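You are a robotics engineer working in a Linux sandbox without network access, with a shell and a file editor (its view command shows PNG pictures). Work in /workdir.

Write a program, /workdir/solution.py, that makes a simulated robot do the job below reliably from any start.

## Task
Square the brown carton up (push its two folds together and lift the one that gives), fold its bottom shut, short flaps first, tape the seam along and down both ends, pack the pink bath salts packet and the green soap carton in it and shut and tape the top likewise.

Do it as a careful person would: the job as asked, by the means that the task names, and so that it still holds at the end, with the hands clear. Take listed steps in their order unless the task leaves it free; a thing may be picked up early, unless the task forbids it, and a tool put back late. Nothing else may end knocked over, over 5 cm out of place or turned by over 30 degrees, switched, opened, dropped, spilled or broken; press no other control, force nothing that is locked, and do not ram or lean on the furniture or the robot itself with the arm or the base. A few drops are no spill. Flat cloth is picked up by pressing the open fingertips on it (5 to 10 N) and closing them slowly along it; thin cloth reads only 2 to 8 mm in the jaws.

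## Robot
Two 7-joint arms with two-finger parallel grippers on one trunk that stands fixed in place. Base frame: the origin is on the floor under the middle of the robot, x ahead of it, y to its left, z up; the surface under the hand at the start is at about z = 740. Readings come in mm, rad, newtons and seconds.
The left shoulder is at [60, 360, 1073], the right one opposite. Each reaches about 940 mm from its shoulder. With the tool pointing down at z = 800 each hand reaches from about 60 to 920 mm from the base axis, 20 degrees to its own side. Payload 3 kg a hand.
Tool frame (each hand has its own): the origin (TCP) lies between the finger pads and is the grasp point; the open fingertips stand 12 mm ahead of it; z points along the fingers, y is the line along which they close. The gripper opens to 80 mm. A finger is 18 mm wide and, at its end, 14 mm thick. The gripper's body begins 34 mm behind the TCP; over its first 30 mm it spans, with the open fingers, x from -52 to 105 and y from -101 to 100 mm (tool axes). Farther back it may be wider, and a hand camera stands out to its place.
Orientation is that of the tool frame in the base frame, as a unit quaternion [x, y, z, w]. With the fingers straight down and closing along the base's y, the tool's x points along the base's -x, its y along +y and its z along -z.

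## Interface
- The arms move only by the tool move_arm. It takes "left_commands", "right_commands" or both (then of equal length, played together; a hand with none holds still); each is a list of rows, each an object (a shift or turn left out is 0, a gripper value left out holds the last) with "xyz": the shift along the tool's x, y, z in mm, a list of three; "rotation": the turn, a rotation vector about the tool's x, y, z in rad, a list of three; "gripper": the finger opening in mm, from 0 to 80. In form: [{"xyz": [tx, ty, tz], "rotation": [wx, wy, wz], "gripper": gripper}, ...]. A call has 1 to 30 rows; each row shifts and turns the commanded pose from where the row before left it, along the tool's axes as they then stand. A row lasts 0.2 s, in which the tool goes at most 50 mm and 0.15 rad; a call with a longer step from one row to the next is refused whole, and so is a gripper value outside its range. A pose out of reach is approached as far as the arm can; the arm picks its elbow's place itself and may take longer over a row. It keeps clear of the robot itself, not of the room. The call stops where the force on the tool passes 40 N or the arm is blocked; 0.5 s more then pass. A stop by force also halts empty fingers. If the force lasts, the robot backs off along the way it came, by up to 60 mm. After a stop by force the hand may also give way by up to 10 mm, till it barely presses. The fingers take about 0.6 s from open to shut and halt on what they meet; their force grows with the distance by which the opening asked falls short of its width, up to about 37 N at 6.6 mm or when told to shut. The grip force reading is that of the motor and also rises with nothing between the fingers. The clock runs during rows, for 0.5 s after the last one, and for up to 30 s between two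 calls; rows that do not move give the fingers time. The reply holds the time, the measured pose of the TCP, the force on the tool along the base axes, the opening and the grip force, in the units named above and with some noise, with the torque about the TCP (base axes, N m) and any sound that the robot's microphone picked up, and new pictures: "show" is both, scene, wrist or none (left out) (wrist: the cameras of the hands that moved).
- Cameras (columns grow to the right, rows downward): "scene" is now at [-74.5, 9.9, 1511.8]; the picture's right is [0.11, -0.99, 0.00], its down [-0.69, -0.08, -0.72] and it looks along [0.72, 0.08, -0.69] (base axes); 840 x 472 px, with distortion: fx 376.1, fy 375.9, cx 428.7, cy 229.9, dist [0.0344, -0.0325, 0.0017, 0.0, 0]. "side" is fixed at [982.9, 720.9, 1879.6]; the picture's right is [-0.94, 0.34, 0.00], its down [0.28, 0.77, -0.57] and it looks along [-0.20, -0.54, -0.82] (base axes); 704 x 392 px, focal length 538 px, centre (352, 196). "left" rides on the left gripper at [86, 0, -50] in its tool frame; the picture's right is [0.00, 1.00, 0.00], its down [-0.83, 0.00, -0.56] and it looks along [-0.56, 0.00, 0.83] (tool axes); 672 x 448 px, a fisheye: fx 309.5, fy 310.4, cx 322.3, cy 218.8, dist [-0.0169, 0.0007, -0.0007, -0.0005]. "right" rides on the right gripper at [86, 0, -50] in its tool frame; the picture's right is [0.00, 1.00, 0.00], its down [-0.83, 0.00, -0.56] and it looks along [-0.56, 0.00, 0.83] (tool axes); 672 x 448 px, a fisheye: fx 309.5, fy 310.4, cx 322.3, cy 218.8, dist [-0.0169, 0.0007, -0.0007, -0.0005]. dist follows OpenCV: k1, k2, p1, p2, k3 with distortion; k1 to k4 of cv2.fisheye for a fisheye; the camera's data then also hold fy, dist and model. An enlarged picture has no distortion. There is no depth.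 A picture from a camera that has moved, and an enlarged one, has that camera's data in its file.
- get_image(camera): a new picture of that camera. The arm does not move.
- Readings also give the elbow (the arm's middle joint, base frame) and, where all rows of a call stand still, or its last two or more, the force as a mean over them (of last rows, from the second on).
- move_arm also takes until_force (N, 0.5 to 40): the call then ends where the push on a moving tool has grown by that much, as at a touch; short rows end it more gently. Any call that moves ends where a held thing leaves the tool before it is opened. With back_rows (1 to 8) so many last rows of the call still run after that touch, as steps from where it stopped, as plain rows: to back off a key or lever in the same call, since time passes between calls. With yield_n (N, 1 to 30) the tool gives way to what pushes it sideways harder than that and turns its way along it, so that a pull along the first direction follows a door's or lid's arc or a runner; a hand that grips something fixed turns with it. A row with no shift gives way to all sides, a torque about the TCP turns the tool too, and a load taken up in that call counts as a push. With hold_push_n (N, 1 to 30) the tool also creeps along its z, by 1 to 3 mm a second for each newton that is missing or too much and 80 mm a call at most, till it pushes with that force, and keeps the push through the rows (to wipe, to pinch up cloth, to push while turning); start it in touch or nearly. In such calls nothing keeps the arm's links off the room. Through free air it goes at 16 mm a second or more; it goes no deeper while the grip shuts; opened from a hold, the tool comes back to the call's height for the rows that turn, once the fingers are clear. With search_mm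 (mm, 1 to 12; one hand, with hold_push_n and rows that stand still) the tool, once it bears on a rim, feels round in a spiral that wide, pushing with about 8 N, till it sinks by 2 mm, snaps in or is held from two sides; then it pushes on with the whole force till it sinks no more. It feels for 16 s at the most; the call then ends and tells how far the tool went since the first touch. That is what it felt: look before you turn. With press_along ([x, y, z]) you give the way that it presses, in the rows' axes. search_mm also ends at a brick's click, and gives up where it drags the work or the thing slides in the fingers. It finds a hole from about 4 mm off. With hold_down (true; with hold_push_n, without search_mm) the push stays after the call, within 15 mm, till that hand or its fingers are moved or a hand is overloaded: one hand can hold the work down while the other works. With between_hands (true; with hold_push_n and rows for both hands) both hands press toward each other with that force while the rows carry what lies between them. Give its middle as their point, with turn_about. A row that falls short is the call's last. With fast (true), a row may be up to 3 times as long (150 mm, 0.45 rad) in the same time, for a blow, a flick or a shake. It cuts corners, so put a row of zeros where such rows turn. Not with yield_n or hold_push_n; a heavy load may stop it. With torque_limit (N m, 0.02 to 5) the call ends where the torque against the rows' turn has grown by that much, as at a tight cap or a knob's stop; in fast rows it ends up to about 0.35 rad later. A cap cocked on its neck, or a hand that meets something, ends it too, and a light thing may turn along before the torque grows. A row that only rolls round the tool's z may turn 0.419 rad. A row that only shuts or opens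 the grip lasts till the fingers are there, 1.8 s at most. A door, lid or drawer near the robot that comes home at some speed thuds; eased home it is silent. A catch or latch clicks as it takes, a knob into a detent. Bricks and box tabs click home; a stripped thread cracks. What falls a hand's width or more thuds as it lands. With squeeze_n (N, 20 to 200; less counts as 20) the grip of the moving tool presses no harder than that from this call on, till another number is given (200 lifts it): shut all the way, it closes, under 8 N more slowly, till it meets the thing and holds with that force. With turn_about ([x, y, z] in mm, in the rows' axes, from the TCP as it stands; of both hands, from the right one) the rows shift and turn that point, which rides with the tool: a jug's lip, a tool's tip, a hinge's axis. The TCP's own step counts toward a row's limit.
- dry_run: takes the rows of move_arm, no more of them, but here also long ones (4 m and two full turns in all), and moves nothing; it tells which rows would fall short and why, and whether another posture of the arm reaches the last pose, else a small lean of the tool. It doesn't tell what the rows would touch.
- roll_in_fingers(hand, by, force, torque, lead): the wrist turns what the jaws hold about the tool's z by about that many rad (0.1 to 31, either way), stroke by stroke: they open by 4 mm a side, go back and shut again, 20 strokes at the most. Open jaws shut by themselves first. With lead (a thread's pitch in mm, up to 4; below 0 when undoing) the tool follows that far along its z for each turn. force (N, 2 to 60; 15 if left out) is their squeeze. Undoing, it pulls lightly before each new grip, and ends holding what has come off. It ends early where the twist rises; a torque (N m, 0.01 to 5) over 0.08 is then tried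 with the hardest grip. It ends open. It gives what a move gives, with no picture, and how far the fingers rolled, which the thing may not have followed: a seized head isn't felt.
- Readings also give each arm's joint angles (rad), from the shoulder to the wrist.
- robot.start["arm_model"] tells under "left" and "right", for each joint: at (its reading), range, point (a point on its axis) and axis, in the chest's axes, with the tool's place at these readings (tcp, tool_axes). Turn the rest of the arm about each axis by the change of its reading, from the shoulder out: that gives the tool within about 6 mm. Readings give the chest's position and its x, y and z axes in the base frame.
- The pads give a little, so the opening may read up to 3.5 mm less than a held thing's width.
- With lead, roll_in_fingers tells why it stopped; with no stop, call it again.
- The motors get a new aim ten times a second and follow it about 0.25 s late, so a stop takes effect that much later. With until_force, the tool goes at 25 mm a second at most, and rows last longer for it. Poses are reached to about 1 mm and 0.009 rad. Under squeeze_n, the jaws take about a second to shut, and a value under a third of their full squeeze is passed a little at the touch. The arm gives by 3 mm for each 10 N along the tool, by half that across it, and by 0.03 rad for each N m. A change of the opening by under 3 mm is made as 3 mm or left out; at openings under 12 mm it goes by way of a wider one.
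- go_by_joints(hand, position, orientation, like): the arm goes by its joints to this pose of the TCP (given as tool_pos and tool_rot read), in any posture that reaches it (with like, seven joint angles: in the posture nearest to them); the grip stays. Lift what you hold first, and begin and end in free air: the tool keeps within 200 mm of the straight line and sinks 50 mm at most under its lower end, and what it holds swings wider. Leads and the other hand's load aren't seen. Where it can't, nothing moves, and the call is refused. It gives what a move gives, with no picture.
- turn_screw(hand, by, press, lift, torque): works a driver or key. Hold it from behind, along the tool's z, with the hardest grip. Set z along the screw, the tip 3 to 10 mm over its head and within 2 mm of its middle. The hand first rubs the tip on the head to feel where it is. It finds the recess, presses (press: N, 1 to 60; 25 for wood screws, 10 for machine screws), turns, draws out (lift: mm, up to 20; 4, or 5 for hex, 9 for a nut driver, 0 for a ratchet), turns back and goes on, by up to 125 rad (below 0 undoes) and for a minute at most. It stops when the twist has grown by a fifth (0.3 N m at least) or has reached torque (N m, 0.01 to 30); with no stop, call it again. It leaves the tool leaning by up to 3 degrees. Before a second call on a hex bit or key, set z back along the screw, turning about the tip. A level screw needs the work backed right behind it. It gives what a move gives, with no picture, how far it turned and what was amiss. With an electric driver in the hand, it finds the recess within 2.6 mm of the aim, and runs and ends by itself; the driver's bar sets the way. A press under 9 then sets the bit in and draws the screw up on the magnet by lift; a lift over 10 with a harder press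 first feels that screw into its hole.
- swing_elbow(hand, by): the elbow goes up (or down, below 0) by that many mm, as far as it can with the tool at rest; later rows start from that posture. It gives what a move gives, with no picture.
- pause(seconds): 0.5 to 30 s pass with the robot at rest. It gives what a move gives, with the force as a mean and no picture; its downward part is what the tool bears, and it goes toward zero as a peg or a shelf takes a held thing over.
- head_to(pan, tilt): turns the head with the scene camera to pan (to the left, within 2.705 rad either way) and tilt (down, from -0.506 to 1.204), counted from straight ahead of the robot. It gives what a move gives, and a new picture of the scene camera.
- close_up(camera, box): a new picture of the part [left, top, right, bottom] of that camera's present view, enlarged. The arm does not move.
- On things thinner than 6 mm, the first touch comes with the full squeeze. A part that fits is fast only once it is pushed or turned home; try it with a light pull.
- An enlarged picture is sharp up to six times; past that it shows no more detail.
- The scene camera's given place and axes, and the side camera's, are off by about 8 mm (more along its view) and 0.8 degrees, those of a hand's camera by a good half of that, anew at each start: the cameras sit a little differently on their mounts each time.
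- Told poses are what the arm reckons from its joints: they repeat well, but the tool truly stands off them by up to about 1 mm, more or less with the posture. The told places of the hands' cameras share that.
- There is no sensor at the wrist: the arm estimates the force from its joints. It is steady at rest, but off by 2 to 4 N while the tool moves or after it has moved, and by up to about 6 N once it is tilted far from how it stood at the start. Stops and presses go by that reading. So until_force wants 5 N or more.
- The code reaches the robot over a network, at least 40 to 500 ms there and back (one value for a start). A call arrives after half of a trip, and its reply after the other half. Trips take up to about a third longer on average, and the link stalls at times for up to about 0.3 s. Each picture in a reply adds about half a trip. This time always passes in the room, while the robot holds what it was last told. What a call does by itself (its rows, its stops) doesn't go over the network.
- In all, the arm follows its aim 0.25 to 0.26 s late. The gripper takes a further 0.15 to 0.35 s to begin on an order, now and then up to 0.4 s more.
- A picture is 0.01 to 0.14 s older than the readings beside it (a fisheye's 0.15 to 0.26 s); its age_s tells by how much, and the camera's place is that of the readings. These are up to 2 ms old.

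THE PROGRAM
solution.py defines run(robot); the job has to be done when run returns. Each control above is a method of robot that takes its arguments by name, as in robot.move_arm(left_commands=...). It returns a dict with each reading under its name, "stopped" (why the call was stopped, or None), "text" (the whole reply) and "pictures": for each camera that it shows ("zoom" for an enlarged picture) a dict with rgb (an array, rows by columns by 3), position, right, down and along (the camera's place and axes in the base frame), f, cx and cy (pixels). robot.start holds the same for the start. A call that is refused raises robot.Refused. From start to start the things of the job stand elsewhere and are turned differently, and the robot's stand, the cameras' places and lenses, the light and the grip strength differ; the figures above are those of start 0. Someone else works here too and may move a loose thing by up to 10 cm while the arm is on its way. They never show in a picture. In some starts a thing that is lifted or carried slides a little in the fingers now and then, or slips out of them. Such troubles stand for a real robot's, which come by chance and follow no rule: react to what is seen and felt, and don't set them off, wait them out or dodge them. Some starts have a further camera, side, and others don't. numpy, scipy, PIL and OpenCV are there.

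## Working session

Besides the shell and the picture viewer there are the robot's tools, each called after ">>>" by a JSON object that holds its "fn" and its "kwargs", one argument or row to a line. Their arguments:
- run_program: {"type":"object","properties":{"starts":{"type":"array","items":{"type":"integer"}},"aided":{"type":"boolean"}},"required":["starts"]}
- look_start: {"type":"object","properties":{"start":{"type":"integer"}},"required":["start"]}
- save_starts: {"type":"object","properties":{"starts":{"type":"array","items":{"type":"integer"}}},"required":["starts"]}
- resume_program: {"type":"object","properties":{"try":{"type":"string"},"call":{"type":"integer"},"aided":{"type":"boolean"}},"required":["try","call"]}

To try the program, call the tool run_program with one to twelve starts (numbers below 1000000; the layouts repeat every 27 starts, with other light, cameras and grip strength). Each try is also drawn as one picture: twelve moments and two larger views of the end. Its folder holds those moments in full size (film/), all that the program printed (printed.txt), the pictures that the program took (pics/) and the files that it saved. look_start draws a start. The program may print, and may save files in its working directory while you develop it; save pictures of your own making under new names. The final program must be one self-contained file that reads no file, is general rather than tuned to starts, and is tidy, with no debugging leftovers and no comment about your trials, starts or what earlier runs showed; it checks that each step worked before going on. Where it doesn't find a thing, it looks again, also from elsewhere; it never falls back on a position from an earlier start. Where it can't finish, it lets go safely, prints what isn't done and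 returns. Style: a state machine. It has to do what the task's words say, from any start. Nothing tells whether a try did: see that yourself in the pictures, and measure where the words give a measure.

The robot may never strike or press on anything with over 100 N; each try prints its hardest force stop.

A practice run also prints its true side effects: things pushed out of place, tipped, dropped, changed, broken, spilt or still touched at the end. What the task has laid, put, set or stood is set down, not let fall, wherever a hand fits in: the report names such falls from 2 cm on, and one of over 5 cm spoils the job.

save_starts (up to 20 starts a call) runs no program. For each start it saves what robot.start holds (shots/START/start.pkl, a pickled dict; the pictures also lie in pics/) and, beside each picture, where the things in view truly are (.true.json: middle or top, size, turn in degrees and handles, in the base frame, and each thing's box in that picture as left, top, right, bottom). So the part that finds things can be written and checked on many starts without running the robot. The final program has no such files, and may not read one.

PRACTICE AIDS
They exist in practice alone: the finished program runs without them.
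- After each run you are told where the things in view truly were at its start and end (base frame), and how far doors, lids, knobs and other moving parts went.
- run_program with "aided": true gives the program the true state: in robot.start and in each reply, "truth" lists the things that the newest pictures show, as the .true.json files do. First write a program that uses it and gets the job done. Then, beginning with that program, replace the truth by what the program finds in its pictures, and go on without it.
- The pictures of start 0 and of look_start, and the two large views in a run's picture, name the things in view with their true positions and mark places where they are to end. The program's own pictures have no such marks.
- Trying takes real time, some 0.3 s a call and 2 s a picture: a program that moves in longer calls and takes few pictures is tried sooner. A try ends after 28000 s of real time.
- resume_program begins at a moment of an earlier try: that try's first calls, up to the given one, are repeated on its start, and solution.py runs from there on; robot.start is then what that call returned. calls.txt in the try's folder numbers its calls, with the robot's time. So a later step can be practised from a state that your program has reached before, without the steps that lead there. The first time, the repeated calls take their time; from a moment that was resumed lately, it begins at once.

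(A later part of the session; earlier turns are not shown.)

```bash
cd /workdir/dev; cat p1_base.py p2_things.py
```

```text
"""Square a flat carton up, tape its bottom, pack two packets in it and tape its top.

Lengths are in mm and angles in degrees unless said otherwise; places are in the base frame.
"""
from dataclasses import dataclass, replace

import cv2
import numpy as np
from scipy.spatial.transform import Rotation

# ---------------------------------------------------------------- measures

TABLE = 740.0
BOARD = 3.5                         # thickness of the cardboard
LENGTH, WIDTH, HEIGHT = 210.0, 150.0, 101.0     # the carton, inside its creases
LONG_FLAP, SHORT_FLAP = 75.0, 68.0
END = LENGTH / 2 + BOARD            # middle of the carton to the outside of an end wall
SIDE = WIDTH / 2 + BOARD            # ... and of a long wall
PACKETS = {'pink': (105.0, 52.0, 42.0), 'green': (90.0, 54.0, 32.0)}

# The tape gun's frame: x to its nose, z up while it lies on its side plate.
GUN_MIDDLE = 29.0                   # height of that frame's origin over the table
GUN_GRASP = np.array([-40.0, -16.5, -3.0])
GUN_ROLLER = np.array([141.0, -51.0, 0.0])
ROLLER_RADIUS = 12.0
BLADE = np.array([-11.0, 25.0])     # from the roller's axis

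X, Y, Z = np.eye(3)
HANDS = ('left', 'right')
FINGERTIP = 12.0                    # ahead of the tool's origin

# Headings of the carton's seam: across the robot for the short flaps and for packing,
# nearly straight ahead for the long flaps and for taping.
ACROSS, AHEAD = -90.0, -20.0

# Arm postures without the last joint: hand from above, and hand from the side.
FROM_ABOVE = {'left': (0.3, 0.2, 0.0, 2.0, 0.0, 1.0), 'right': (0.2, 0.3, 0.0, 1.9, 0.0, 0.9)}
FROM_SIDE = {'left': (0.1, 0.9, 0.3, 1.7, 1.8, 1.2), 'right': (-0.2, 0.8, 0.0, 1.9, 1.4, 1.7)}


class Trouble(Exception):
    """A step did not go as it should."""


# ---------------------------------------------------------------- geometry

def vec(*values):
    return np.array(values, float)


def unit(v):
    return v / np.linalg.norm(v)


def cos(degrees):
    return np.cos(np.radians(degrees))


def sin(degrees):
    return np.sin(np.radians(degrees))


def heading(degrees):
    return vec(cos(degrees), sin(degrees), 0)


def bearing(v):
    return np.degrees(np.arctan2(v[1], v[0]))


def wrap(degrees, period=360):
    return (degrees + period / 2) % period - period / 2


def rot(axis, degrees):
    return Rotation.from_rotvec(unit(axis) * np.radians(degrees)).as_matrix()


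def frame(z, x):
    """Tool axes with the fingers along z and the camera toward x."""
    z = unit(z)
    x = unit(x - z * (x @ z))
    return np.column_stack([x, np.cross(z, x), z])


def pitched(toward, pitch, camera_up=True):
    """Tool axes pointing in a level direction, dipped by pitch, the fingers side by side."""
    up = Z * cos(pitch) + toward * sin(pitch)
    return frame(toward * cos(pitch) - Z * sin(pitch), up if camera_up else -up)


def touching(point, axes, part):
    """The pose with these axes that puts a part of the tool at a point."""
    return point - axes @ part, axes


def shifted(pose, by):
    return pose[0] + by, pose[1]


@dataclass(frozen=True)
class Thing:
    """Something on the table: its middle and the heading of its long axis."""
    x: float
    y: float
    yaw: float

    @property
    def along(self):
        return heading(self.yaw)

    @property
    def across(self):
        return heading(self.yaw + 90)

    def at(self, along=0.0, across=0.0, z=TABLE):
        return vec(self.x, self.y, z) + self.along * along + self.across * across

    def apart(self, other):
        return np.hypot(self.x - other.x, self.y - other.y)


# ---------------------------------------------------------------- arms

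class Kinematics:
    """One arm, from the joint axes that the robot tells."""

    def __init__(self, model, chest, chest_axes):
        self.zero = vec(*model['at'])
        self.low, self.high = np.array(model['range']).T
        self.points = np.array(model['point']) @ chest_axes + chest
        self.axes = np.array([unit(vec(*a)) for a in model['axis']]) @ chest_axes
        self.tcp = vec(*model['tcp']) @ chest_axes + chest
        self.tool = Rotation.from_matrix((np.array(model['tool_axes']) @ chest_axes).T).as_matrix()

    def forward(self, q):
        """The tool's place and axes, and each joint's place and axis."""
        turn, shift, points, axes = np.eye(3), np.zeros(3), [], []
        joints = Rotation.from_rotvec(self.axes * (q - self.zero)[:, None]).as_matrix()
        for joint, point, axis in zip(joints, self.points, self.axes):
            points.append(turn @ point + shift)
            axes.append(turn @ axis)
            shift = shift + turn @ (point - joint @ point)
            turn = turn @ joint
        return turn @ self.tcp + shift, turn @ self.tool, np.array(points), np.array(axes)

    def inverse(self, pose, q):
        """Joint angles near q that reach the pose, or None."""
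        for i in range(60):
            place, turn, points, axes = self.forward(q)
            error = np.r_[(pose[0] - place) / 300, Rotation.from_matrix(pose[1] @ turn.T).as_rotvec()]
            if np.linalg.norm(error) < 1e-3 and i >= 8:
                break
            jacobian = np.vstack([np.cross(axes, place - points).T / 300, axes.T])
            step = jacobian.T @ np.linalg.solve(jacobian @ jacobian.T + 1e-3 * np.eye(6), error)
            if i < 50:
                inward = 0.02 / (q - self.low + 0.05) ** 2 - 0.02 / (self.high - q + 0.05) ** 2
                step += (np.eye(7) - np.linalg.pinv(jacobian) @ jacobian) @ np.clip(inward, -0.2, 0.2)
            q = np.clip(q + step * min(1, 0.4 / np.abs(step).max()), self.low + 0.02, self.high - 0.02)
        return q if np.linalg.norm(error) < 5e-3 else None

    def solve(self, pose, posture):
        """Joint angles that reach the pose in about this posture, or None."""
        seeds = [vec(*posture, roll) for roll in np.linspace(self.low[6] + 0.2, self.high[6] - 0.2, 9)]
        seed = max(seeds, key=lambda q: np.trace(self.forward(q)[1].T @ pose[1]))
        return self.inverse(pose, seed)

    def margin(self, q):
        return -1.0 if q is None else np.minimum(q - self.low, self.high - q).min()


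class Arms:
    """Moves the hands through poses (place, axes) given in the base frame."""

    def __init__(self, robot):
        self.robot = robot
        self.readings = robot.start
        self.aims = {}      # the commanded poses, which differ from the measured ones under load
        chest, axes = vec(*robot.start['chest position']), np.array(robot.start['chest axes'], float)
        self.model = {h: Kinematics(robot.start['arm_model'][h], chest, axes) for h in HANDS}

    def call(self, control, **arguments):
        try:
            reply = getattr(self.robot, control)(**arguments)
        except self.robot.Refused as refusal:
            raise Trouble(f'{control} was refused: {refusal}')
        if 'left_tool_pos' in reply:
            self.readings = reply
        return reply

    def pose(self, hand):
        return (vec(*self.readings[hand + '_tool_pos']),
                Rotation.from_quat(self.readings[hand + '_tool_rot']).as_matrix())

    def joints(self, hand):
        return vec(*self.readings[hand + '_joint angles'])

    def force(self, hand):
        return vec(*self.readings[hand + '_force'])

    def opening(self, hand):
        return self.readings[hand + '_opening']

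    def go(self, step=40, turn=0.14, opening=None, rest=0, loaded=False, **options):
        """Moves left= and right= in step through a pose or a list of poses each.

        loaded: go on from the commanded pose, so that a push already made is kept.
        """
        ways = {h: options.pop(h) for h in HANDS if h in options}
        ways = {h: way if isinstance(way, list) else [way] for h, way in ways.items()}
        at = {h: self.aims[h] if loaded and h in self.aims else self.pose(h) for h in ways}
        rows = {h: [] for h in ways}
        for goals in zip(*ways.values()):
            legs = {h: (goal[0] - at[h][0], Rotation.from_matrix(at[h][1].T @ goal[1]).as_rotvec())
                    for h, goal in zip(ways, goals)}
            count = int(np.ceil(max(max(np.linalg.norm(shift) / step, np.linalg.norm(spin) / turn, 1e-6)
                                    for shift, spin in legs.values())))
            for (h, (shift, spin)), goal in zip(legs.items(), goals):
                axes = at[h][1]
                for _ in range(count):
                    rows[h].append({'xyz': (axes.T @ shift / count).tolist(), 'rotation': (spin / count).tolist()})
                    axes = axes @ Rotation.from_rotvec(spin / count).as_matrix()
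                at[h] = goal
        for h in ways:
            rows[h] += [{'xyz': [0, 0, 0]} for _ in range(rest)]
            if opening is not None:
                rows[h][0]['gripper'] = opening
        total = len(next(iter(rows.values())))
        for part in np.array_split(np.arange(total), int(np.ceil(total / 30))):
            reply = self.call('move_arm', **{h + '_commands': [rows[h][i] for i in part] for h in ways}, **options)
            if reply['stopped']:
                self.aims = {}
                raise Trouble('the arm was stopped: ' + reply['stopped'])
        for h in ways:
            self.aims[h] = at[h]
            place, axes = self.pose(h)
            if (np.linalg.norm(place - at[h][0]) > 20
                    or Rotation.from_matrix(axes.T @ at[h][1]).magnitude() > 0.15):
                self.aims = {}
                raise Trouble(f'the {h} hand fell short of its aim')

    def follow(self, poses, **options):
        """Moves through a list of {hand: pose}."""
        self.go(**{h: [p[h] for p in poses] for h in poses[0]}, **options)

    def swing(self, posture, **options):
        """Moves left= and right= straight through free air, turning the way that the joints allow."""
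        goals = {h: options.pop(h) for h in HANDS if h in options}
        ways = {}
        for h, goal in goals.items():
            model, start, place = self.model[h], self.joints(h), self.pose(h)[0]
            end = model.solve(goal, posture[h])
            if end is None:
                raise Trouble(f'the {h} hand cannot reach its aim')
            ways[h] = [(place + (goal[0] - place) * f, model.forward(start + (end - start) * f)[1])
                       for f in (0.2, 0.4, 0.6, 0.8)] + [goal]
        self.go(**ways, **options)

    def raise_hands(self, by, *hands):
        self.go(**{h: shifted(self.pose(h), Z * by) for h in hands})

    def grip(self, hand, opening, squeeze=200):
        self.call('move_arm', **{hand + '_commands': [{'gripper': opening}]}, squeeze_n=squeeze)
        return self.opening(hand)

    def park(self, *hands):
        """Takes hands that are in free air out of the head camera's way."""
        places = {'left': vec(400, 430, 1100), 'right': vec(400, -560, 1100)}
        goals = {h: (places[h], frame(-Z, -X)) for h in hands or HANDS}
        goals = {h: goal for h, goal in goals.items() if np.linalg.norm(self.pose(h)[0] - goal[0]) > 10}
        if goals:
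            self.swing(FROM_ABOVE, **goals)


# ---------------------------------------------------------------- the things of the job

@dataclass(frozen=True)
class Carton(Thing):
    """lie: 'flat', 'lying' (squared, on a long wall), 'down' (bottom up) or 'up'.

    The flap angles are those of the upper flaps, inward from upright: the long ones on the
    side of -across and +across, the short ones at the end of -along and +along.
    """
    lie: str = 'flat'
    corner: float = 90.0
    long: tuple = (0.0, 0.0)
    short: tuple = (0.0, 0.0)

    @property
    def crease(self):
        """Height of the upper edge of the walls."""
        return TABLE + HEIGHT + (LONG_FLAP + 0.5 if self.lie == 'down' else 1.8)

    @property
    def lid(self):
        """Height of the upper flaps' outside when they are shut."""
        return self.crease + 2.2


@dataclass(frozen=True)
class Packet(Thing):
    size: tuple = (0.0, 0.0, 0.0)       # along, across and up, as it lies

    def outline(self):
        return np.array([self.at(a * self.size[0] / 2, b * self.size[1] / 2)
                         for a, b in ((1, 1), (1, -1), (-1, -1), (-1, 1))])

    def distance(self, points):
        local = (points - self.at(z=TABLE + self.size[2] / 2)) @ np.array([self.along, self.across, Z]).T
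        return np.linalg.norm(np.maximum(np.abs(local) - vec(*self.size) / 2, 0), axis=1).min()


@dataclass(frozen=True)
class Gun(Thing):
    plate_up: bool = False

    @property
    def pose(self):
        side = -1 if self.plate_up else 1
        return self.at(z=TABLE + GUN_MIDDLE), np.column_stack([self.along, self.across * side, Z * side])

    def outline(self):
        place, axes = self.pose
        return place + np.array([(-153, -27, 0), (-153, -6, 0), (0, 52, 0), (34, 63, 0), (72, 47, 0),
                                 (153, -51, 0), (141, -63, 0), (34, -45, 0)]) @ axes.T


@dataclass(frozen=True)
class Room:
    """The free part of the table: x of its near edge and of what stands behind, y of its left end."""
    near: float
    far: float
    left: float
```

```bash
cd /workdir/dev; cat p4_job.py
```

```text
# ---------------------------------------------------------------- the job

class Job:
    """A state machine: each state does one step, checks it and names the next state."""

    PACKING_TILT = 10       # keeps the hand's camera over the carton's wall

    def __init__(self, robot):
        self.arms = Arms(robot)
        self.sight = Sight(self.arms)
        self.carton = self.room = self.gun = self.gun_home = None
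        self.flat_spot = self.across_spot = self.ahead_spot = None
        self.packets = {}       # those still on the table
        self.packed = []
        self.gun_in_hand = None

    def look(self, **expected):
        """Finds the carton anew, which should be as it was but for the changes given."""
        self.carton = self.sight.carton(replace(self.carton, **expected))
        return self.carton

    # ---- getting ready

    def survey(self):
        self.arms.park()
        self.carton, self.packets, self.gun, self.room = self.sight.survey()
        self.gun_home = self.gun
        near, far = self.room.near, self.room.far
        y = max(self.gun.outline()[:, 1].max() + 310, -200)
        self.flat_spot = Thing(max(near + 130, min(self.carton.x, 690, far - 150)), y, ACROSS)
        self.across_spot = Thing(max(near + 100, min(620, far - 160)), np.clip(y + 75, -160, -60), ACROSS)
        self.ahead_spot = Thing(max(near + 135, min(680, far - 190)), np.clip(y + 75, -130, -70), AHEAD)
        return 'clear_space'

    def clear_space(self):
        """Sets packets that are in the hands' way, or hard to reach, aside."""
        border = max(self.flat_spot.y + 350, self.across_spot.y + 230)
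        for name in sorted(self.packets, key=lambda n: self.packets[n].x):
            packet = self.packets[name]
            if packet.outline()[:, 1].min() < border - 5 or self.packing_grasp(name) is None:
                if self.any_grasp(name) is not None:
                    self.set_aside(name, border)
                    return 'clear_space'
        return 'place_flat'

    def grasp(self, name, camera, tilt, lean=0, offset=0):
        """The left hand's pose on a packet, if that is in reach and clear of the other one."""
        packet = self.packets[name]
        opening = min(80, packet.size[1] + 18)
        axes = frame(-Z, packet.along * camera) @ rot(Y, tilt) @ rot(X, lean)
        lowest = TABLE + 4 + (opening / 2 + 14) * sin(abs(lean)) + 9 * sin(tilt)
        tip = lowest if lean else max(lowest, TABLE + packet.size[2] - 16 - 0.25 * max(0, tilt - 10))
        place = packet.at(offset, z=tip - axes[2, 2] * FINGERTIP)
        parts = [(x, side * (opening / 2 + y), z) for x in (-9, 9) for side in (-1, 1) for y in (0, 14) for z in (0, 12)]
        parts += [(x, y, -34) for x in (-25, 25) for y in range(-100, 101, 20)]
        if any(other.distance(place + np.array(parts) @ axes.T) < 3
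               for n, other in self.packets.items() if n != name):
            return None
        model = self.arms.model['left']
        for back in (-15, 0, 80):
            probe = place - axes[:, 2] * max(back, 0) - heading(bearing(place - model.points[0])) * min(back, 0)
            if model.margin(model.solve((probe, axes), FROM_ABOVE['left'])) < 0.2:
                return None
        return place, axes, opening, lean

    def packing_grasp(self, name):
        packet = self.packets[name]
        cameras = sorted((1, -1), key=lambda camera: camera * packet.along[0])
        return next(filter(None, (self.grasp(name, camera, self.PACKING_TILT) for camera in cameras)), None)

    def any_grasp(self, name):
        ways = [(camera, tilt, lean, offset) for camera in (1, -1) for tilt in (0, 10, 25, 40)
                for lean in (0, 9, -9, 17, -17, 24, -24) for offset in (0, 18, -18)
                if 79 * sin(abs(lean)) < self.packets[name].size[2] - 7]
        ways.sort(key=lambda w: w[1] + 3 * abs(w[2]) + abs(w[3]) + 5 * w[0] * self.packets[name].along[0])
        return next(filter(None, (self.grasp(name, *way) for way in ways)), None)

    def pick(self, name, choose):
        """Takes a packet up in the left hand. Returns its place and axes in the tool's frame."""
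        arms = self.arms
        for _ in range(4):
            grasp = choose(name)
            if grasp is None:
                raise Trouble(f'no way to take the {name} packet')
            place, axes, opening, lean = grasp
            over = place - axes[:, 2] * 80
            if np.linalg.norm(arms.pose('left')[0] - over) > 60:
                arms.swing(FROM_ABOVE, left=(over + vec(-30, 0, 90), axes), opening=opening)
            arms.swing(FROM_ABOVE, left=(over, axes), opening=opening, rest=1)
            before, self.packets[name] = self.packets[name], self.sight.packet(name, self.packets[name], 'left')
            if before.apart(self.packets[name]) < 12 and abs(wrap(before.yaw - self.packets[name].yaw, 180)) < 12:
                break
        else:
            raise Trouble(f'the {name} packet is not where it was seen')
        packet = self.packets[name]
        turn = rot(Z, wrap(packet.yaw - before.yaw, 180))
        place, axes = packet.at() + turn @ (place - before.at()), turn @ axes
        arms.go(left=(place - axes[:, 2] * 35, axes))
        arms.go(left=(place, axes), step=12, until_force=14)
        if abs(arms.grip('left', 0, squeeze=20) - packet.size[1] + 1.5) > 6:
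            raise Trouble(f'the fingers did not close on the {name} packet')
        arms.go(left=(place - axes[:, 2] * 20, axes), step=10, loaded=True)
        level = axes @ rot(X, -lean)
        return level.T @ (packet.at(z=TABLE + packet.size[2] / 2) - place), level.T @ rot(Z, packet.yaw)

    def carrying(self, held, size, spot, bottom, flip=0):
        """The hand's pose that has a held packet level over a spot, its underside at this height."""
        axes = rot(Z, spot.yaw + flip) @ held[1].T
        return touching(spot.at(z=bottom + size[2] / 2), axes, held[0])

    def set_aside(self, name, border):
        arms, packet = self.arms, self.packets[name]
        others = [p for n, p in self.packets.items() if n != name]
        spots = [replace(packet, x=x, y=y, yaw=0) for x in np.arange(self.room.near + 75, 790, 145)
                 for y in np.arange(border + 40, max(self.room.left - 50, border + 41), 20)]
        spots = [s for s in spots if all(o.distance(s.outline() + Z) > 35 and o.apart(s) > 120 for o in others)]
        if not spots:
            raise Trouble('no free place for a packet')
        spot = min(spots, key=lambda s: s.apart(packet) + s.y)
        held = self.pick(name, self.any_grasp)
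        model = arms.model['left']
        flip = max((0, 180), key=lambda f: min(0.4, model.margin(model.solve(
            self.carrying(held, packet.size, spot, TABLE, f), FROM_ABOVE['left'])))
            + 0.01 * self.carrying(held, packet.size, spot, TABLE, f)[1][:, 0] @ arms.pose('left')[1][:, 0])
        place, axes = arms.pose('left')
        arms.go(left=(place + vec(-15, 8, 45), axes), step=20)
        arms.swing(FROM_ABOVE, left=self.carrying(held, packet.size, spot, TABLE + 60, flip), step=30)
        arms.go(left=self.carrying(held, packet.size, spot, TABLE + 1.5, flip), step=12, rest=1)
        arms.grip('left', min(80, packet.size[1] + 18))
        arms.raise_hands(110, 'left')
        self.packets[name] = self.sight.packet(name, spot, 'left')

    def place_flat(self):
        """Slides the flat carton, under the right hand's fingertips, to where both hands have room."""
        arms, spot = self.arms, self.flat_spot
        arms.park('left')
        flat = self.look()
        if flat.apart(spot) < 15 and abs(wrap(flat.yaw - spot.yaw)) < 6:
            return 'square'

        def on(sheet, z):
            return sheet.at(35, z=z + FINGERTIP), frame(-Z, -sheet.across)

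        arms.swing(FROM_ABOVE, right=on(flat, TABLE + 120), opening=80)
        arms.go(right=on(flat, TABLE + 25))
        arms.go(right=on(flat, TABLE + 7), step=6, rest=1)
        arms.go(right=on(spot, TABLE + 7), step=15, turn=0.07, rest=1, loaded=True)
        arms.raise_hands(120, 'right')
        arms.park('right')
        self.carton = replace(flat, x=spot.x, y=spot.y, yaw=spot.yaw)
        return 'place_flat'

    # ---- squaring

    def square(self):
        """Pushes the two folds together and lifts the right one, then bends the tube past square."""
        arms, flat = self.arms, self.carton
        along, across = flat.along, flat.across
        fold = flat.at(-(LENGTH + WIDTH) / 2)
        left_part, right_part = vec(-9, 0, 9), vec(-9, 0, 4)

        def opening_up(angle, lift, push):
            tilt = min(bearing(vec(LENGTH + WIDTH * cos(angle), WIDTH * sin(angle))) + lift, 27)
            lean = rot(across, -tilt)
            height = 0.5 + 3 * cos(tilt) + 15 * sin(tilt)
            wall = 0 if angle < 15 else np.clip(((height - 4) * cos(angle) - 4) / sin(angle), -4, 2)
            other = fold + Z * 4 + rot(across, -lift) @ (along * (LENGTH + WIDTH * cos(angle)) + Z * WIDTH * sin(angle))
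            return {'left': touching(fold + along * (wall + push / 2) + Z * height, lean @ frame(-Z, -along), left_part),
                    'right': touching(other + lean @ along * (3 * sin(angle) - push / 2),
                                      lean @ frame(-Z, along), right_part)}

        def bending(angle):
            left, right = opening_up(90, 1, 0).values()
            rise = along * (LENGTH * (1 - cos(angle)) + 4) + Z * LENGTH * sin(angle)
            return {'left': touching(left[0] + left[1] @ left_part + rise, rot(across, -min(angle, 20)) @ left[1], left_part),
                    'right': touching(right[0] + right[1] @ right_part, rot(across, 0.7 * angle) @ right[1], right_part)}

        def beside(gap, height=0):
            left, right = opening_up(2, -0.8, -2 * gap).values()
            return {'left': shifted(left, Z * height), 'right': (vec(*right[0][:2], TABLE + 13 + height), right[1])}

        arms.swing(FROM_ABOVE, **beside(12, 150), opening=50)
        arms.go(**beside(12, 20))
        arms.go(**beside(12), step=8, rest=1)
        arms.go(**beside(-6), step=4, rest=2)
        for stage in ((2, 4, 8), (2, 5, 8), (8, 4, 8)):
            arms.go(**opening_up(*stage), step=8, turn=0.04, rest=2, loaded=True)
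        arms.follow([opening_up(*stage) for stage in ((20, 2, 4), (40, 1, 2), (60, 1, 0), (80, 1, 0))],
                    step=8, turn=0.04, rest=1, loaded=True)
        arms.follow([bending(a) for a in (5, 15, 25, 35, 45, 54)], step=10, turn=0.05, rest=2, loaded=True)
        arms.follow([bending(a) for a in (45, 30, 15, 5, 1)], step=10, turn=0.05, rest=1, loaded=True)
        left, right = arms.pose('left'), arms.pose('right')
        arms.go(left=[shifted(left, -along * 35 + Z * 15), shifted(left, -along * 90 + Z * 230)],
                right=[shifted(right, along * 45 + Z * 20), shifted(right, along * 90 + Z * 130)], step=25)
        arms.park()
        middle = flat.at(-WIDTH / 2 + 15)
        if abs(self.look(x=middle[0], y=middle[1], lie='lying').corner - 90) > 12:
            raise Trouble('the carton did not stay square')
        return 'stand_up'

    def stand_up(self):
        """Takes the tube by its end walls and stands it on its top flaps."""
        arms, tube, spot = self.arms, self.carton, self.across_spot
        toward_bottom, over_middle = 12, 45

        def holding(point, yaw, roll, gap):
            along = heading(yaw)
            return {h: touching(point - inward * (END + gap), rot(-along, roll) @ frame(inward, Z), vec(0, 0, FINGERTIP))
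                    for h, inward in (('left', along), ('right', -along))}

        start = tube.at(0, -toward_bottom, TABLE + SIDE + over_middle)
        goal = spot.at(0, over_middle, TABLE + LONG_FLAP + HEIGHT / 2 + toward_bottom + 2)
        arms.swing(FROM_SIDE, **holding(start + Z * 170, tube.yaw, -20, 80), opening=30)
        arms.go(**holding(start, tube.yaw, -20, 30))
        arms.go(**holding(start, tube.yaw, -20, -4), step=6, rest=2)
        arms.follow([holding(start + (goal - start) * f + Z * 60, tube.yaw + wrap(spot.yaw - tube.yaw) * f, -20 + 90 * f, -4)
                     for f in (0, 0.25, 0.5, 0.75, 1)], step=20, loaded=True)
        arms.go(**holding(goal, spot.yaw, 70, -3), step=10, rest=1, loaded=True)
        arms.go(**holding(goal, spot.yaw, 70, 30), step=8, loaded=True)
        arms.go(**holding(goal + Z * 200, spot.yaw, 0, 90))
        arms.park()
        self.carton = Carton(spot.x, spot.y, spot.yaw, 'down')
        return 'fold_short'

    # ---- flaps

    def fold_short(self):
        """Bends both short flaps far into the carton, so that they stay about level."""
        arms, box = self.arms, self.look()

        def at(inside, height):
            poses = {}
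            for hand, inward in (('left', box.along), ('right', -box.along)):
                axes = frame(inward * cos(78) - Z * sin(78), -box.across)
                point = box.at(0, -12, box.crease + height) + inward * (inside - LENGTH / 2)
                poses[hand] = touching(point, axes, vec(0, 40 * np.sign(axes[:, 1] @ inward), FINGERTIP))
            return poses

        outside = -35 + SHORT_FLAP * sin(min(*box.short, 0))
        arms.swing(FROM_ABOVE, **at(outside, 130), opening=80)
        arms.go(**at(outside, 46))
        arms.follow([at(*p) for p in ((10, 42), (22, 25), (28, 8), (28, -5), (27, -20), (22, -28), (15, -32))],
                    step=7, rest=1)
        arms.follow([at(*p) for p in ((27, -20), (29, 0), (29, 40))], step=12, loaded=True)
        arms.go(**at(10, 140))
        arms.park()
        if min(self.look(short=(85, 85)).short) < 65:
            raise Trouble('a short flap did not stay folded')
        return 'turn_ahead'

    def steer(self, inward, reach, angle, flap, spot):
        """Slides and turns the carton to a spot by one flap, pinched in the right hand."""
        arms, box = self.arms, self.carton
        hinge = np.cross(Z, inward)
        tilt = rot(hinge, angle)
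        point = box.at(z=box.crease) - inward * reach + tilt @ Z * (flap - 13)
        spin = wrap(spot.yaw - box.yaw)

        def along_the_way(f, axes):
            turn = rot(Z, spin * f)
            return box.at() + (spot.at() - box.at()) * f + turn @ (point - box.at()), turn @ axes

        model = arms.model['right']
        axes = max((tilt @ frame(-Z, hinge * side) for side in (1, -1)), key=lambda axes: min(
            model.margin(model.solve(along_the_way(f, axes), FROM_ABOVE['right'])) for f in (0, 0.5, 1)))
        arms.swing(FROM_ABOVE, right=(point - axes[:, 2] * 50 + Z * 60, axes), opening=45)
        arms.go(right=[(point - axes[:, 2] * 50, axes), (point, axes)], step=15)
        if not 1 < arms.grip('right', 0, squeeze=20) < 8:
            raise Trouble('the fingers did not close on the flap')
        arms.go(right=[along_the_way(f, axes) for f in np.linspace(0, 1, 9)[1:]], step=12, turn=0.08, rest=1, loaded=True)
        arms.grip('right', 45)
        place, axes = arms.pose('right')
        arms.go(right=[(place - axes[:, 2] * 50, axes), (place - axes[:, 2] * 50 + Z * 60, axes)])
        arms.park()
        self.carton = replace(box, x=spot.x, y=spot.y, yaw=spot.yaw)

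    def turn_ahead(self):
        box = self.carton
        self.steer(box.across, (WIDTH + BOARD) / 2, box.long[0], LONG_FLAP, self.ahead_spot)
        return 'fold_long'

    def fold_long(self):
        """Folds both long flaps down on the short ones. They spring about halfway back."""
        arms, box = self.arms, self.look()
        tips = np.array([(-9, 0, 9), (-6, 0, 12), (6, 0, 12)], float)

        def at(angle, gap=0):
            poses = {}
            for hand, inward in (('left', -box.across), ('right', box.across)):
                axes = pitched(inward, 30)
                outward, up = Z * sin(angle) - inward * cos(angle), inward * sin(angle) + Z * cos(angle)
                height = tips @ axes.T @ outward
                weight = np.exp((height.min() - height) / 1.5)
                contact = weight @ tips @ axes.T / weight.sum()
                crease = box.at(z=box.crease + 1) - inward * WIDTH / 2
                poses[hand] = crease + up * (45 - contact @ up) + outward * (BOARD + gap - height.min()), axes
            return poses

        start = min(*box.long, 30)
        arms.swing(FROM_SIDE, **{h: shifted(p, Z * 110) for h, p in at(start, 50).items()}, opening=40)
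        arms.go(**at(start, 25))
        arms.follow([at(a) for a in (*np.arange(start, 88, 15), 91)], step=8, rest=1)
        arms.follow([at(70), at(50), at(30), at(30, 40)], step=15, loaded=True)
        arms.raise_hands(110, *HANDS)
        arms.park()
        if min(self.look(long=(47, 47)).long) < 30:
            raise Trouble('a long flap did not stay folded')
        return 'take_gun'

    def spread(self, toward, reach, flap, angle):
        """Bends two opposite flaps outward, with a hand inside each."""
        arms, box = self.arms, self.carton

        def at(bent, height=0):
            poses = {}
            for hand, inward in (('left', toward), ('right', -toward)):
                point = box.at(z=box.crease + height) - inward * reach + (Z * cos(bent) - inward * sin(bent)) * (flap - 23)
                poses[hand] = touching(point, pitched(inward, 68, camera_up=False), vec(8, 0, 10))
            return poses

        arms.swing(FROM_ABOVE, **at(0, 130), opening=0)
        arms.follow([at(-22, 50), at(-22)], step=20)
        arms.follow([at(a) for a in (0, angle / 3, 2 * angle / 3, angle)], step=8, rest=1)
        arms.follow([at(angle / 2), at(0), at(0, 130)], step=20, loaded=True)
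        arms.park()

    # ---- taping

    def take_gun(self):
        arms = self.arms
        self.gun = self.sight.gun(self.gun)

        def grasp(height):
            place, axes = self.gun.pose
            return place + axes @ GUN_GRASP + Z * height, frame(-Z, -axes[:, 0])

        arms.swing(FROM_ABOVE, right=grasp(130), opening=55, rest=1)
        self.gun = self.sight.gun(self.gun, 'right')
        arms.go(right=grasp(50))
        arms.go(right=grasp(0), step=15, rest=1)
        if not 19 < arms.grip('right', 0) < 25:
            raise Trouble('the fingers did not close on the handle')
        (place, axes), (gun_place, gun_axes) = grasp(0), self.gun.pose
        self.gun_in_hand = axes.T @ (gun_place - place), axes.T @ gun_axes
        arms.go(right=grasp(30), step=8, loaded=True)
        arms.go(right=grasp(170), step=20, loaded=True)
        return 'tape'

    def tape(self):
        """Runs the roller up the far end, along the seam and down the near end, and cuts there."""
        arms, box = self.arms, self.carton
        wall = END + ROLLER_RADIUS

        def gun(run, height, dip, aside=0):
            """The roller this far from the middle toward the robot and over the lid, the nose dipped."""
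            nose, up = box.along * cos(dip) - Z * sin(dip), box.along * sin(dip) + Z * cos(dip)
            origin, axes = self.gun_in_hand
            return touching(box.at(-run, aside, box.lid + height),
                            np.column_stack([nose, up, np.cross(nose, up)]) @ axes.T, origin + axes @ GUN_ROLLER)

        def holding_shut(height):
            return touching(box.at(-25, 0, box.lid + height), pitched(box.along, 55, camera_up=False), vec(7, 0, 11))

        def holding_down(height):
            return touching(box.at(45, 8, box.lid + height), pitched(heading(box.yaw - 75), 50), vec(-7, 0, 11))

        clear = max(40, TABLE + 110 - box.lid)
        arms.swing(FROM_SIDE, right=gun(-110, clear, 90, -220), step=30, turn=0.11, rest=1)
        self.gun_in_hand = self.sight.gun_in_hand(self.gun_in_hand)
        box = self.look()
        arms.swing(FROM_ABOVE, left=holding_shut(130), opening=56)
        arms.go(left=holding_shut(55))
        arms.go(left=holding_shut(1), step=8, rest=1)
        arms.go(right=[gun(-wall - 22, clear, 90, -130), gun(-wall - 22, -20, 90), gun(-wall - 18, -52, 90)], step=25, rest=1)
        arms.go(right=gun(-wall + 5, -52, 90), step=5, rest=2)
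        arms.go(right=[gun(-wall + 5, 0, 90), gun(-wall + 7, 7, 90), gun(-wall + 13, 9.5, 90), gun(-65, 9.5, 90)],
                step=5, rest=1, loaded=True)
        arms.go(left=[shifted(holding_shut(35), -box.along * 25), shifted(holding_shut(120), box.across * 200 - box.along * 40)])
        arms.go(right=[gun(-20, 9.5, 90), gun(40, 9, 45), gun(95, 7, 5)], step=10, turn=0.1, rest=1, loaded=True)
        arms.swing(FROM_ABOVE, left=holding_down(55), opening=40)
        arms.go(left=holding_down(15))
        arms.go(left=holding_down(-4), step=5, rest=1)
        arms.go(right=[gun(*p) for p in ((102, 7, 5), (112, 5, 5), (wall - 2, -2, 5), (wall - 1.5, -10, 5),
                                         (wall - 2.5, -20, 5), (wall - 4, -40, 8), (wall - 5, -68, 15))],
                step=4, rest=1, loaded=True)
        cutting = END + BLADE @ vec(cos(56), sin(56))
        arms.go(right=[gun(wall + 4, -68, 18), gun(wall + 4, -68, 40), gun(cutting + 4, -68, 56)], step=12, turn=0.1, loaded=True)
        arms.go(right=gun(cutting - 6, -68, 56), step=3, rest=2, loaded=True)
        arms.go(right=gun(cutting + 35, -62, 56), step=12, loaded=True)
        arms.go(left=[holding_down(40), shifted(holding_down(110), box.across * 100 - box.along * 100)])
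        arms.park('left')
        arms.go(right=[gun(cutting + 30, 25, 60, -20), gun(40, clear, 75, -220)], step=30)
        return 'return_gun'

    def return_gun(self):
        arms = self.arms
        (place, axes), (origin, held) = self.gun_home.pose, self.gun_in_hand

        def over(height):
            return touching(place + Z * height, axes @ held.T, origin)

        arms.swing(FROM_ABOVE, right=over(190), step=30, turn=0.11)
        arms.go(right=over(30), step=25, rest=1)
        arms.go(right=over(0), step=8, rest=1)
        arms.grip('right', 55)
        self.gun_in_hand, self.gun = None, self.gun_home
        arms.raise_hands(150, 'right')
        arms.park()
        self.look(long=(90, 90), short=(90, 90))
        return 'turn_over' if self.carton.lie == 'down' else None

    # ---- packing

    def turn_over(self):
        """Takes the carton by its long walls and turns it the right way up."""
        arms, box = self.arms, self.carton
        spot = Thing(max(self.room.near + 130, self.across_spot.x), self.ahead_spot.y, box.yaw)
        below_middle = 20

        def holding(where, z, roll, pitch, gap):
            edge = -6 if roll < -90 else 6      # the tip's edge that it rocks on when pitched
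            point = where.at(z=z) + rot(where.across, roll) @ Z * edge
            return {h: touching(point - inward * (SIDE + gap),
                                rot(np.cross(Z, inward), pitch) @ rot(where.across, roll) @ frame(inward, Z),
                                vec(edge, 0, FINGERTIP))
                    for h, inward in (('left', -where.across), ('right', where.across))}

        start = box.crease - HEIGHT / 2 - below_middle
        goal = replace(box, lie='up').crease - HEIGHT / 2 + below_middle + 1
        high = TABLE + 185
        arms.swing(FROM_SIDE, **holding(box, start + 200, -135, 0, 80), opening=70)
        arms.follow([holding(box, start + 120, -180, 0, 50), holding(box, start, -180, 13, 25)])
        arms.go(**holding(box, start, -180, 13, -4.5), step=6, rest=2)
        arms.follow([holding(box, start + 25, -180, 13, -4.5), holding(box, high, -180, 0, -4.5)], step=15, loaded=True)
        arms.follow([holding(Thing(box.x + (spot.x - box.x) * f, box.y + (spot.y - box.y) * f, box.yaw), high, -180 + 180 * f, 0, -4.5)
                     for f in np.linspace(0, 1, 7)[1:]], step=20, loaded=True)
        arms.follow([holding(spot, goal + 40, 0, 13, -4.5), holding(spot, goal, 0, 13, -4)], step=12, rest=1, loaded=True)
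        arms.go(**holding(spot, goal, 0, 13, 25), step=8, loaded=True)
        arms.go(**holding(spot, goal + 220, 0, 30, 90))
        arms.park()
        self.carton = Carton(spot.x, spot.y, spot.yaw, 'up')
        return 'open_long'

    def open_long(self):
        """Spreads the long flaps, to let the hand in."""
        box = self.look()
        self.spread(-box.across, WIDTH / 2, LONG_FLAP, 55)
        if max(self.look(long=(-27, -27)).long) > -15:
            raise Trouble('a long flap did not stay spread')
        return 'turn_across'

    def turn_across(self):
        box = self.carton
        self.steer(box.along, (LENGTH + BOARD) / 2, box.short[0], SHORT_FLAP, self.across_spot)
        return 'open_short'

    def open_short(self):
        box = self.look()
        self.spread(box.along, LENGTH / 2, SHORT_FLAP, 28)
        self.look(short=(-12, -12))
        return 'pack'

    def pack(self):
        """Lays the pink packet on the bottom and the green one on it."""
        arms = self.arms
        if not self.packets:
            return 'fold_short'
        name = next(n for n in PACKETS if n in self.packets)
        self.packets[name] = self.sight.packet(name, self.packets[name])
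        size = self.packets[name].size
        held = self.pick(name, self.packing_grasp)
        box = self.look()
        spot = Thing(*box.at(0, 13)[:2], box.yaw + 90)
        flip = min((0, 180), key=lambda f: self.carrying(held, size, spot, TABLE, f)[1][:, 0] @ box.across)
        bottom = TABLE + BOARD + sum(packed[2] for packed in self.packed) + (2 if self.packed else 7)
        above = box.crease + LONG_FLAP + 15
        arms.raise_hands(above - TABLE - 20, 'left')
        arms.swing(FROM_ABOVE, left=self.carrying(held, size, spot, above, flip), step=30, rest=1)
        arms.go(left=self.carrying(held, size, spot, bottom + 90, flip), step=20)
        arms.go(left=self.carrying(held, size, spot, bottom, flip), step=8, rest=1, until_force=14)
        arms.grip('left', size[1] + 14)
        self.packed.append(size)
        del self.packets[name]
        arms.go(left=self.carrying(held, size, spot, above, flip), step=20)
        arms.park()
        return 'pack'

    def run(self, state='survey'):
        failures = {}
        while state:
            try:
                state = getattr(self, state)()
            except Trouble as trouble:
                failures[state] = failures.get(state, 0) + 1
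                print(f'{state}: {trouble}')
                if failures[state] > 2 or state not in ('clear_space', 'take_gun', 'pack'):
                    raise
                self.recover()

    def recover(self):
        arms = self.arms
        for hand in HANDS:
            place, axes = arms.pose(hand)
            if place[2] < 1050:
                arms.grip(hand, max(70, arms.opening(hand)))
                arms.go(**{hand: [(place - axes[:, 2] * 40, axes), (vec(*(place - axes[:, 2] * 40)[:2], 1050), axes)]}, step=25)
        arms.park()
        self.packets = {name: self.sight.packet(name, packet) for name, packet in self.packets.items()}
```

```bash
cd /workdir/dev; cat truth_sight.py dbg.py build.py
```

```text
class Sight:
    """dev stand-in: true state"""
    def __init__(s,arms): s.arms=arms
    def snap(s,cam='scene'):
        r=s.arms.call('get_image',camera=cam); return r
    def survey(s):
        s.arms.call('head_to',pan=-0.12,tilt=0.80); s.snap()
        t=TRUTH['brown carton']; c=vec(*t['centre'])+heading(t['yaw'])*75
        pk={n:s.packet(n,None,None,False) for n in PACKETS}
        g=TRUTH['red tape gun']; g=Gun(*g['centre'][:2],g['yaw'])
        return Carton(c[0],c[1],t['yaw']),pk,g,Room(*ROOM(t['centre']))
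    def carton(s,e):
        keep('carton',e,s.zoom(e.at(z=830 if e.lie!='flat' else 740),200))
        c=true_carton(e); log('look',fmt(c),'off %.0f'%e.apart(c)); return c
    def zoom(s,P,rad):
        cam=CAM['scene']; M=np.array([cam['right'],cam['down'],cam['along']]); c=M@(P-cam['position']); u,v=cam['cx']+cam['f']*c[0]/c[2],cam['cy']+cam['f']*c[1]/c[2]; r=rad*cam['f']/c[2]
        return s.arms.call('close_up',camera='scene',box=[int(u-r*1.3),int(v-r),int(u+r*1.3),int(v+r)])
    def packet(s,name,e,hand=None,look=True):
        if look: keep('packet',e,s.snap(hand or 'scene'))
        t=next(t for n,t in TRUTH.items() if n.startswith(name)); return Packet(*t['centre'][:2],t['yaw'],PACKETS[name])
    def gun(s,e,hand=None):
        keep('gun',e,s.snap(hand or 'scene')); g=TRUTH['red tape gun']; return Gun(*g['centre'][:2],g['yaw'])
    def gun_in_hand(s,e):
        keep('held',e,s.snap('right')); return e
def ROOM(c):
    L={(662,-4):(555,980,550),(629,-193):(400,830,480),(705,-175):(530,1000,470),(704,-72):(520,920,550)}
    return L.get((int(c[0]),int(c[1])),(c[0]-150,c[0]+230,420))


# ---- dev hooks
import pickle,base64,time
np.set_printoptions(precision=1,suppress=True,linewidth=200)
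TRUTH={}; CAM={}; N=[0,0]; KEPT=[]; ARMS=[None]
def log(*a): print('  ',*a)
def f0(v): return ','.join('%.0f'%x for x in v)
def fmt(c):
    s='%.0f,%.0f y%.1f'%(c.x,c.y,c.yaw)
    return s+(' %s c%.0f L%s S%s'%(c.lie,c.corner,f0(c.long),f0(c.short)) if isinstance(c,Carton) else '')
def true_carton(e):
    T={n[13:]:t for n,t in TRUTH.items() if n.startswith('brown carton')}
    new=lambda n:n in T and T[n]['n']==N[1]
    if not new(''): return e
    t=T['']; c=vec(*t['centre']); yaw=e.yaw+wrap(t['yaw']-e.yaw,180)
    corner=next((T[n]['now'] if n!='back wall' else 180-T[n]['now'] for n in('left wall','right wall','back wall') if new(n)),90)
    if e.lie=='flat': c=c+heading(t['yaw'])*75; return replace(e,x=c[0],y=c[1],yaw=t['yaw'])
    if e.lie=='lying': return replace(e,x=c[0],y=c[1],yaw=yaw,corner=corner)
    o=next(n for n in('back wall','left wall','right wall','inside') if new(n)); w=heading(yaw+90)
    w=w*np.sign((vec(*T[o].get('centre',T[o].get('top')))-c)@w)
    ex=heading(t['yaw']); c=c+w*76.75+ex*75*cos(corner); r=replace(e,x=c[0],y=c[1],yaw=yaw,corner=corner)
    L,S=list(e.long),list(e.short)
    for n in('front','back','left','right'):
        k=n+(' bottom flap' if e.lie=='down' else ' top flap')
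        if new(k):
            d=vec(*T[k]['centre'])-r.at()
            if n in('front','back'): L[int(d@r.across>0)]=T[k]['now']
            else: S[int(d@r.along>0)]=T[k]['now']
    return replace(r,long=tuple(L),short=tuple(S))
def keep(kind,e,r):
    pics={k:dict(p,rgb=cv2.imencode('.png',np.ascontiguousarray(p['rgb']))[1].tobytes()) for k,p in r['pictures'].items()}
    d=dict(kind=kind,e=(type(e).__name__,vars(e)) if hasattr(e,'x') else e,pics=pics,truth={n:t for n,t in TRUTH.items() if t['n']==N[1]},readings={k:v for k,v in ARMS[0].readings.items() if k not in('pictures','truth','text')})
    if isinstance(e,Carton): d['true']=vars(true_carton(e))
    pickle.dump(d,open('look_%03d.pkl'%N[0],'wb'))
def note(r):
    if r.get('pictures'):
        N[1]+=1
        for k,p in r['pictures'].items(): CAM[k]=p
        for t in r.get('truth') or []: TRUTH[t['name']]=dict(t,n=N[1])
_call=Arms.call
VERBOSE=set(); STATE=['']
def call(self,control,**a):
    r=_call(self,control,**a); N[0]+=1; note(r)
    if control=='move_arm':
        big=max(np.linalg.norm(self.force(h)) for h in HANDS)
        if STATE[0] in VERBOSE or big>22 or r['stopped']:
            log('#%d'%N[0],*[f"{h[0].upper()}{f0(self.pose(h)[0])} F{f0(self.force(h))} o{self.opening(h):.0f}" for h in HANDS if h+'_commands' in a])
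        for l in r['text'].split('\n'):
            if 'out of reach' in l or 'sound' in l.lower() or 'clear of' in l: log('#%d'%N[0],l[:170])
    return r
Arms.call=call
def dev_run(robot,resume=None,stop=None):
    if resume:
        d=pickle.loads(base64.b64decode(resume)); robot.start.update({k:v for k,v in d['start'].items() if k not in robot.start})
    job=Job(robot); ARMS[0]=job.arms; note(robot.start); state='survey'
    ld=lambda v:globals()[v[1]](**v[2]) if isinstance(v,tuple) and len(v)==3 and isinstance(v[0],str) and v[0]=='@' else {k:ld(x) for k,x in v.items()} if isinstance(v,dict) else v
    sv=lambda v:('@',type(v).__name__,vars(v)) if hasattr(v,'__dataclass_fields__') else {k:sv(x) for k,x in v.items()} if isinstance(v,dict) else v
    if resume:
        vars(job).update(ld(d['job'])); vars(job.sight).update(ld(d['sight'])); state=d['state']; N[0]=d['n']; CAM.update(d['cam']); TRUTH.update({n:dict(t,n=-1) for n,t in d['truth'].items()})
        job.arms.call('pause',seconds=0.5)
    def wrapstate(name):
        fn=getattr(job,name)
        def w():
            STATE[0]=name
            if name==stop: return None
            print('%s #%d t%.0f'%(name,N[0],job.arms.readings['time']),end='\n' if name in VERBOSE else '')
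            pickle.dump(dict(state=name,n=N[0],job=sv({k:v for k,v in vars(job).items() if k not in('arms','sight') and not callable(v)}),sight=sv({k:v for k,v in vars(job.sight).items() if k!='arms'}),
                start={k:robot.start[k] for k in('arm_model','chest position','chest axes')},cam={k:{a:b for a,b in p.items() if a!='rgb'} for k,p in CAM.items()},truth=TRUTH),open('state_%03d.pkl'%N[0],'wb'))
            try: return fn()
            finally: print(' ',end='')
        setattr(job,name,w)
    for n in 'survey clear_space place_flat square stand_up fold_short turn_ahead fold_long take_gun tape return_gun turn_over open_long turn_across open_short pack check_tape flip_gun recover'.split():
        if hasattr(job,n): wrapstate(n)
    try: job.run(state)
    except Trouble as t: print('TROUBLE',t,'#%d'%N[0],job.arms.joints('left'),job.arms.joints('right'))
#!/usr/bin/env python3
# build.py [truth|dev|final] [v=state,state] [r=RUN:CALL] [stop=state]
import sys,base64,glob,py_compile
mode=sys.argv[1]; o=dict(a.split('=') for a in sys.argv[2:]); R=lambda f:open('/workdir/dev/'+f).read()
s=R('p1_base.py')+R('p2_things.py')+R('truth_sight.py' if mode=='truth' else 'p3_sight.py')+R('p4_job.py')
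if mode=='final': s+='\n\ndef run(robot):\n    Job(robot).run()\n'
else:
    s+=R('dbg.py')+(R('dbg_sight.py') if mode=='dev' else '')+(R(o['x']) if 'x' in o else ''); res=None
    if 'r' in o:
        run,c=o['r'].split(':'); res=base64.b64encode(open(glob.glob(f'/workdir/runs/{run}_*/**/state_{int(c):03d}.pkl',recursive=True)[0],'rb').read()).decode()
    s+=f"\nVERBOSE.update({o.get('v','').split(',')!r})\ndef run(robot): dev_run(robot,{res!r},{o.get('stop')!r})\n"
open('/workdir/solution.py','w').write(s); py_compile.compile('/workdir/solution.py',doraise=True)
```

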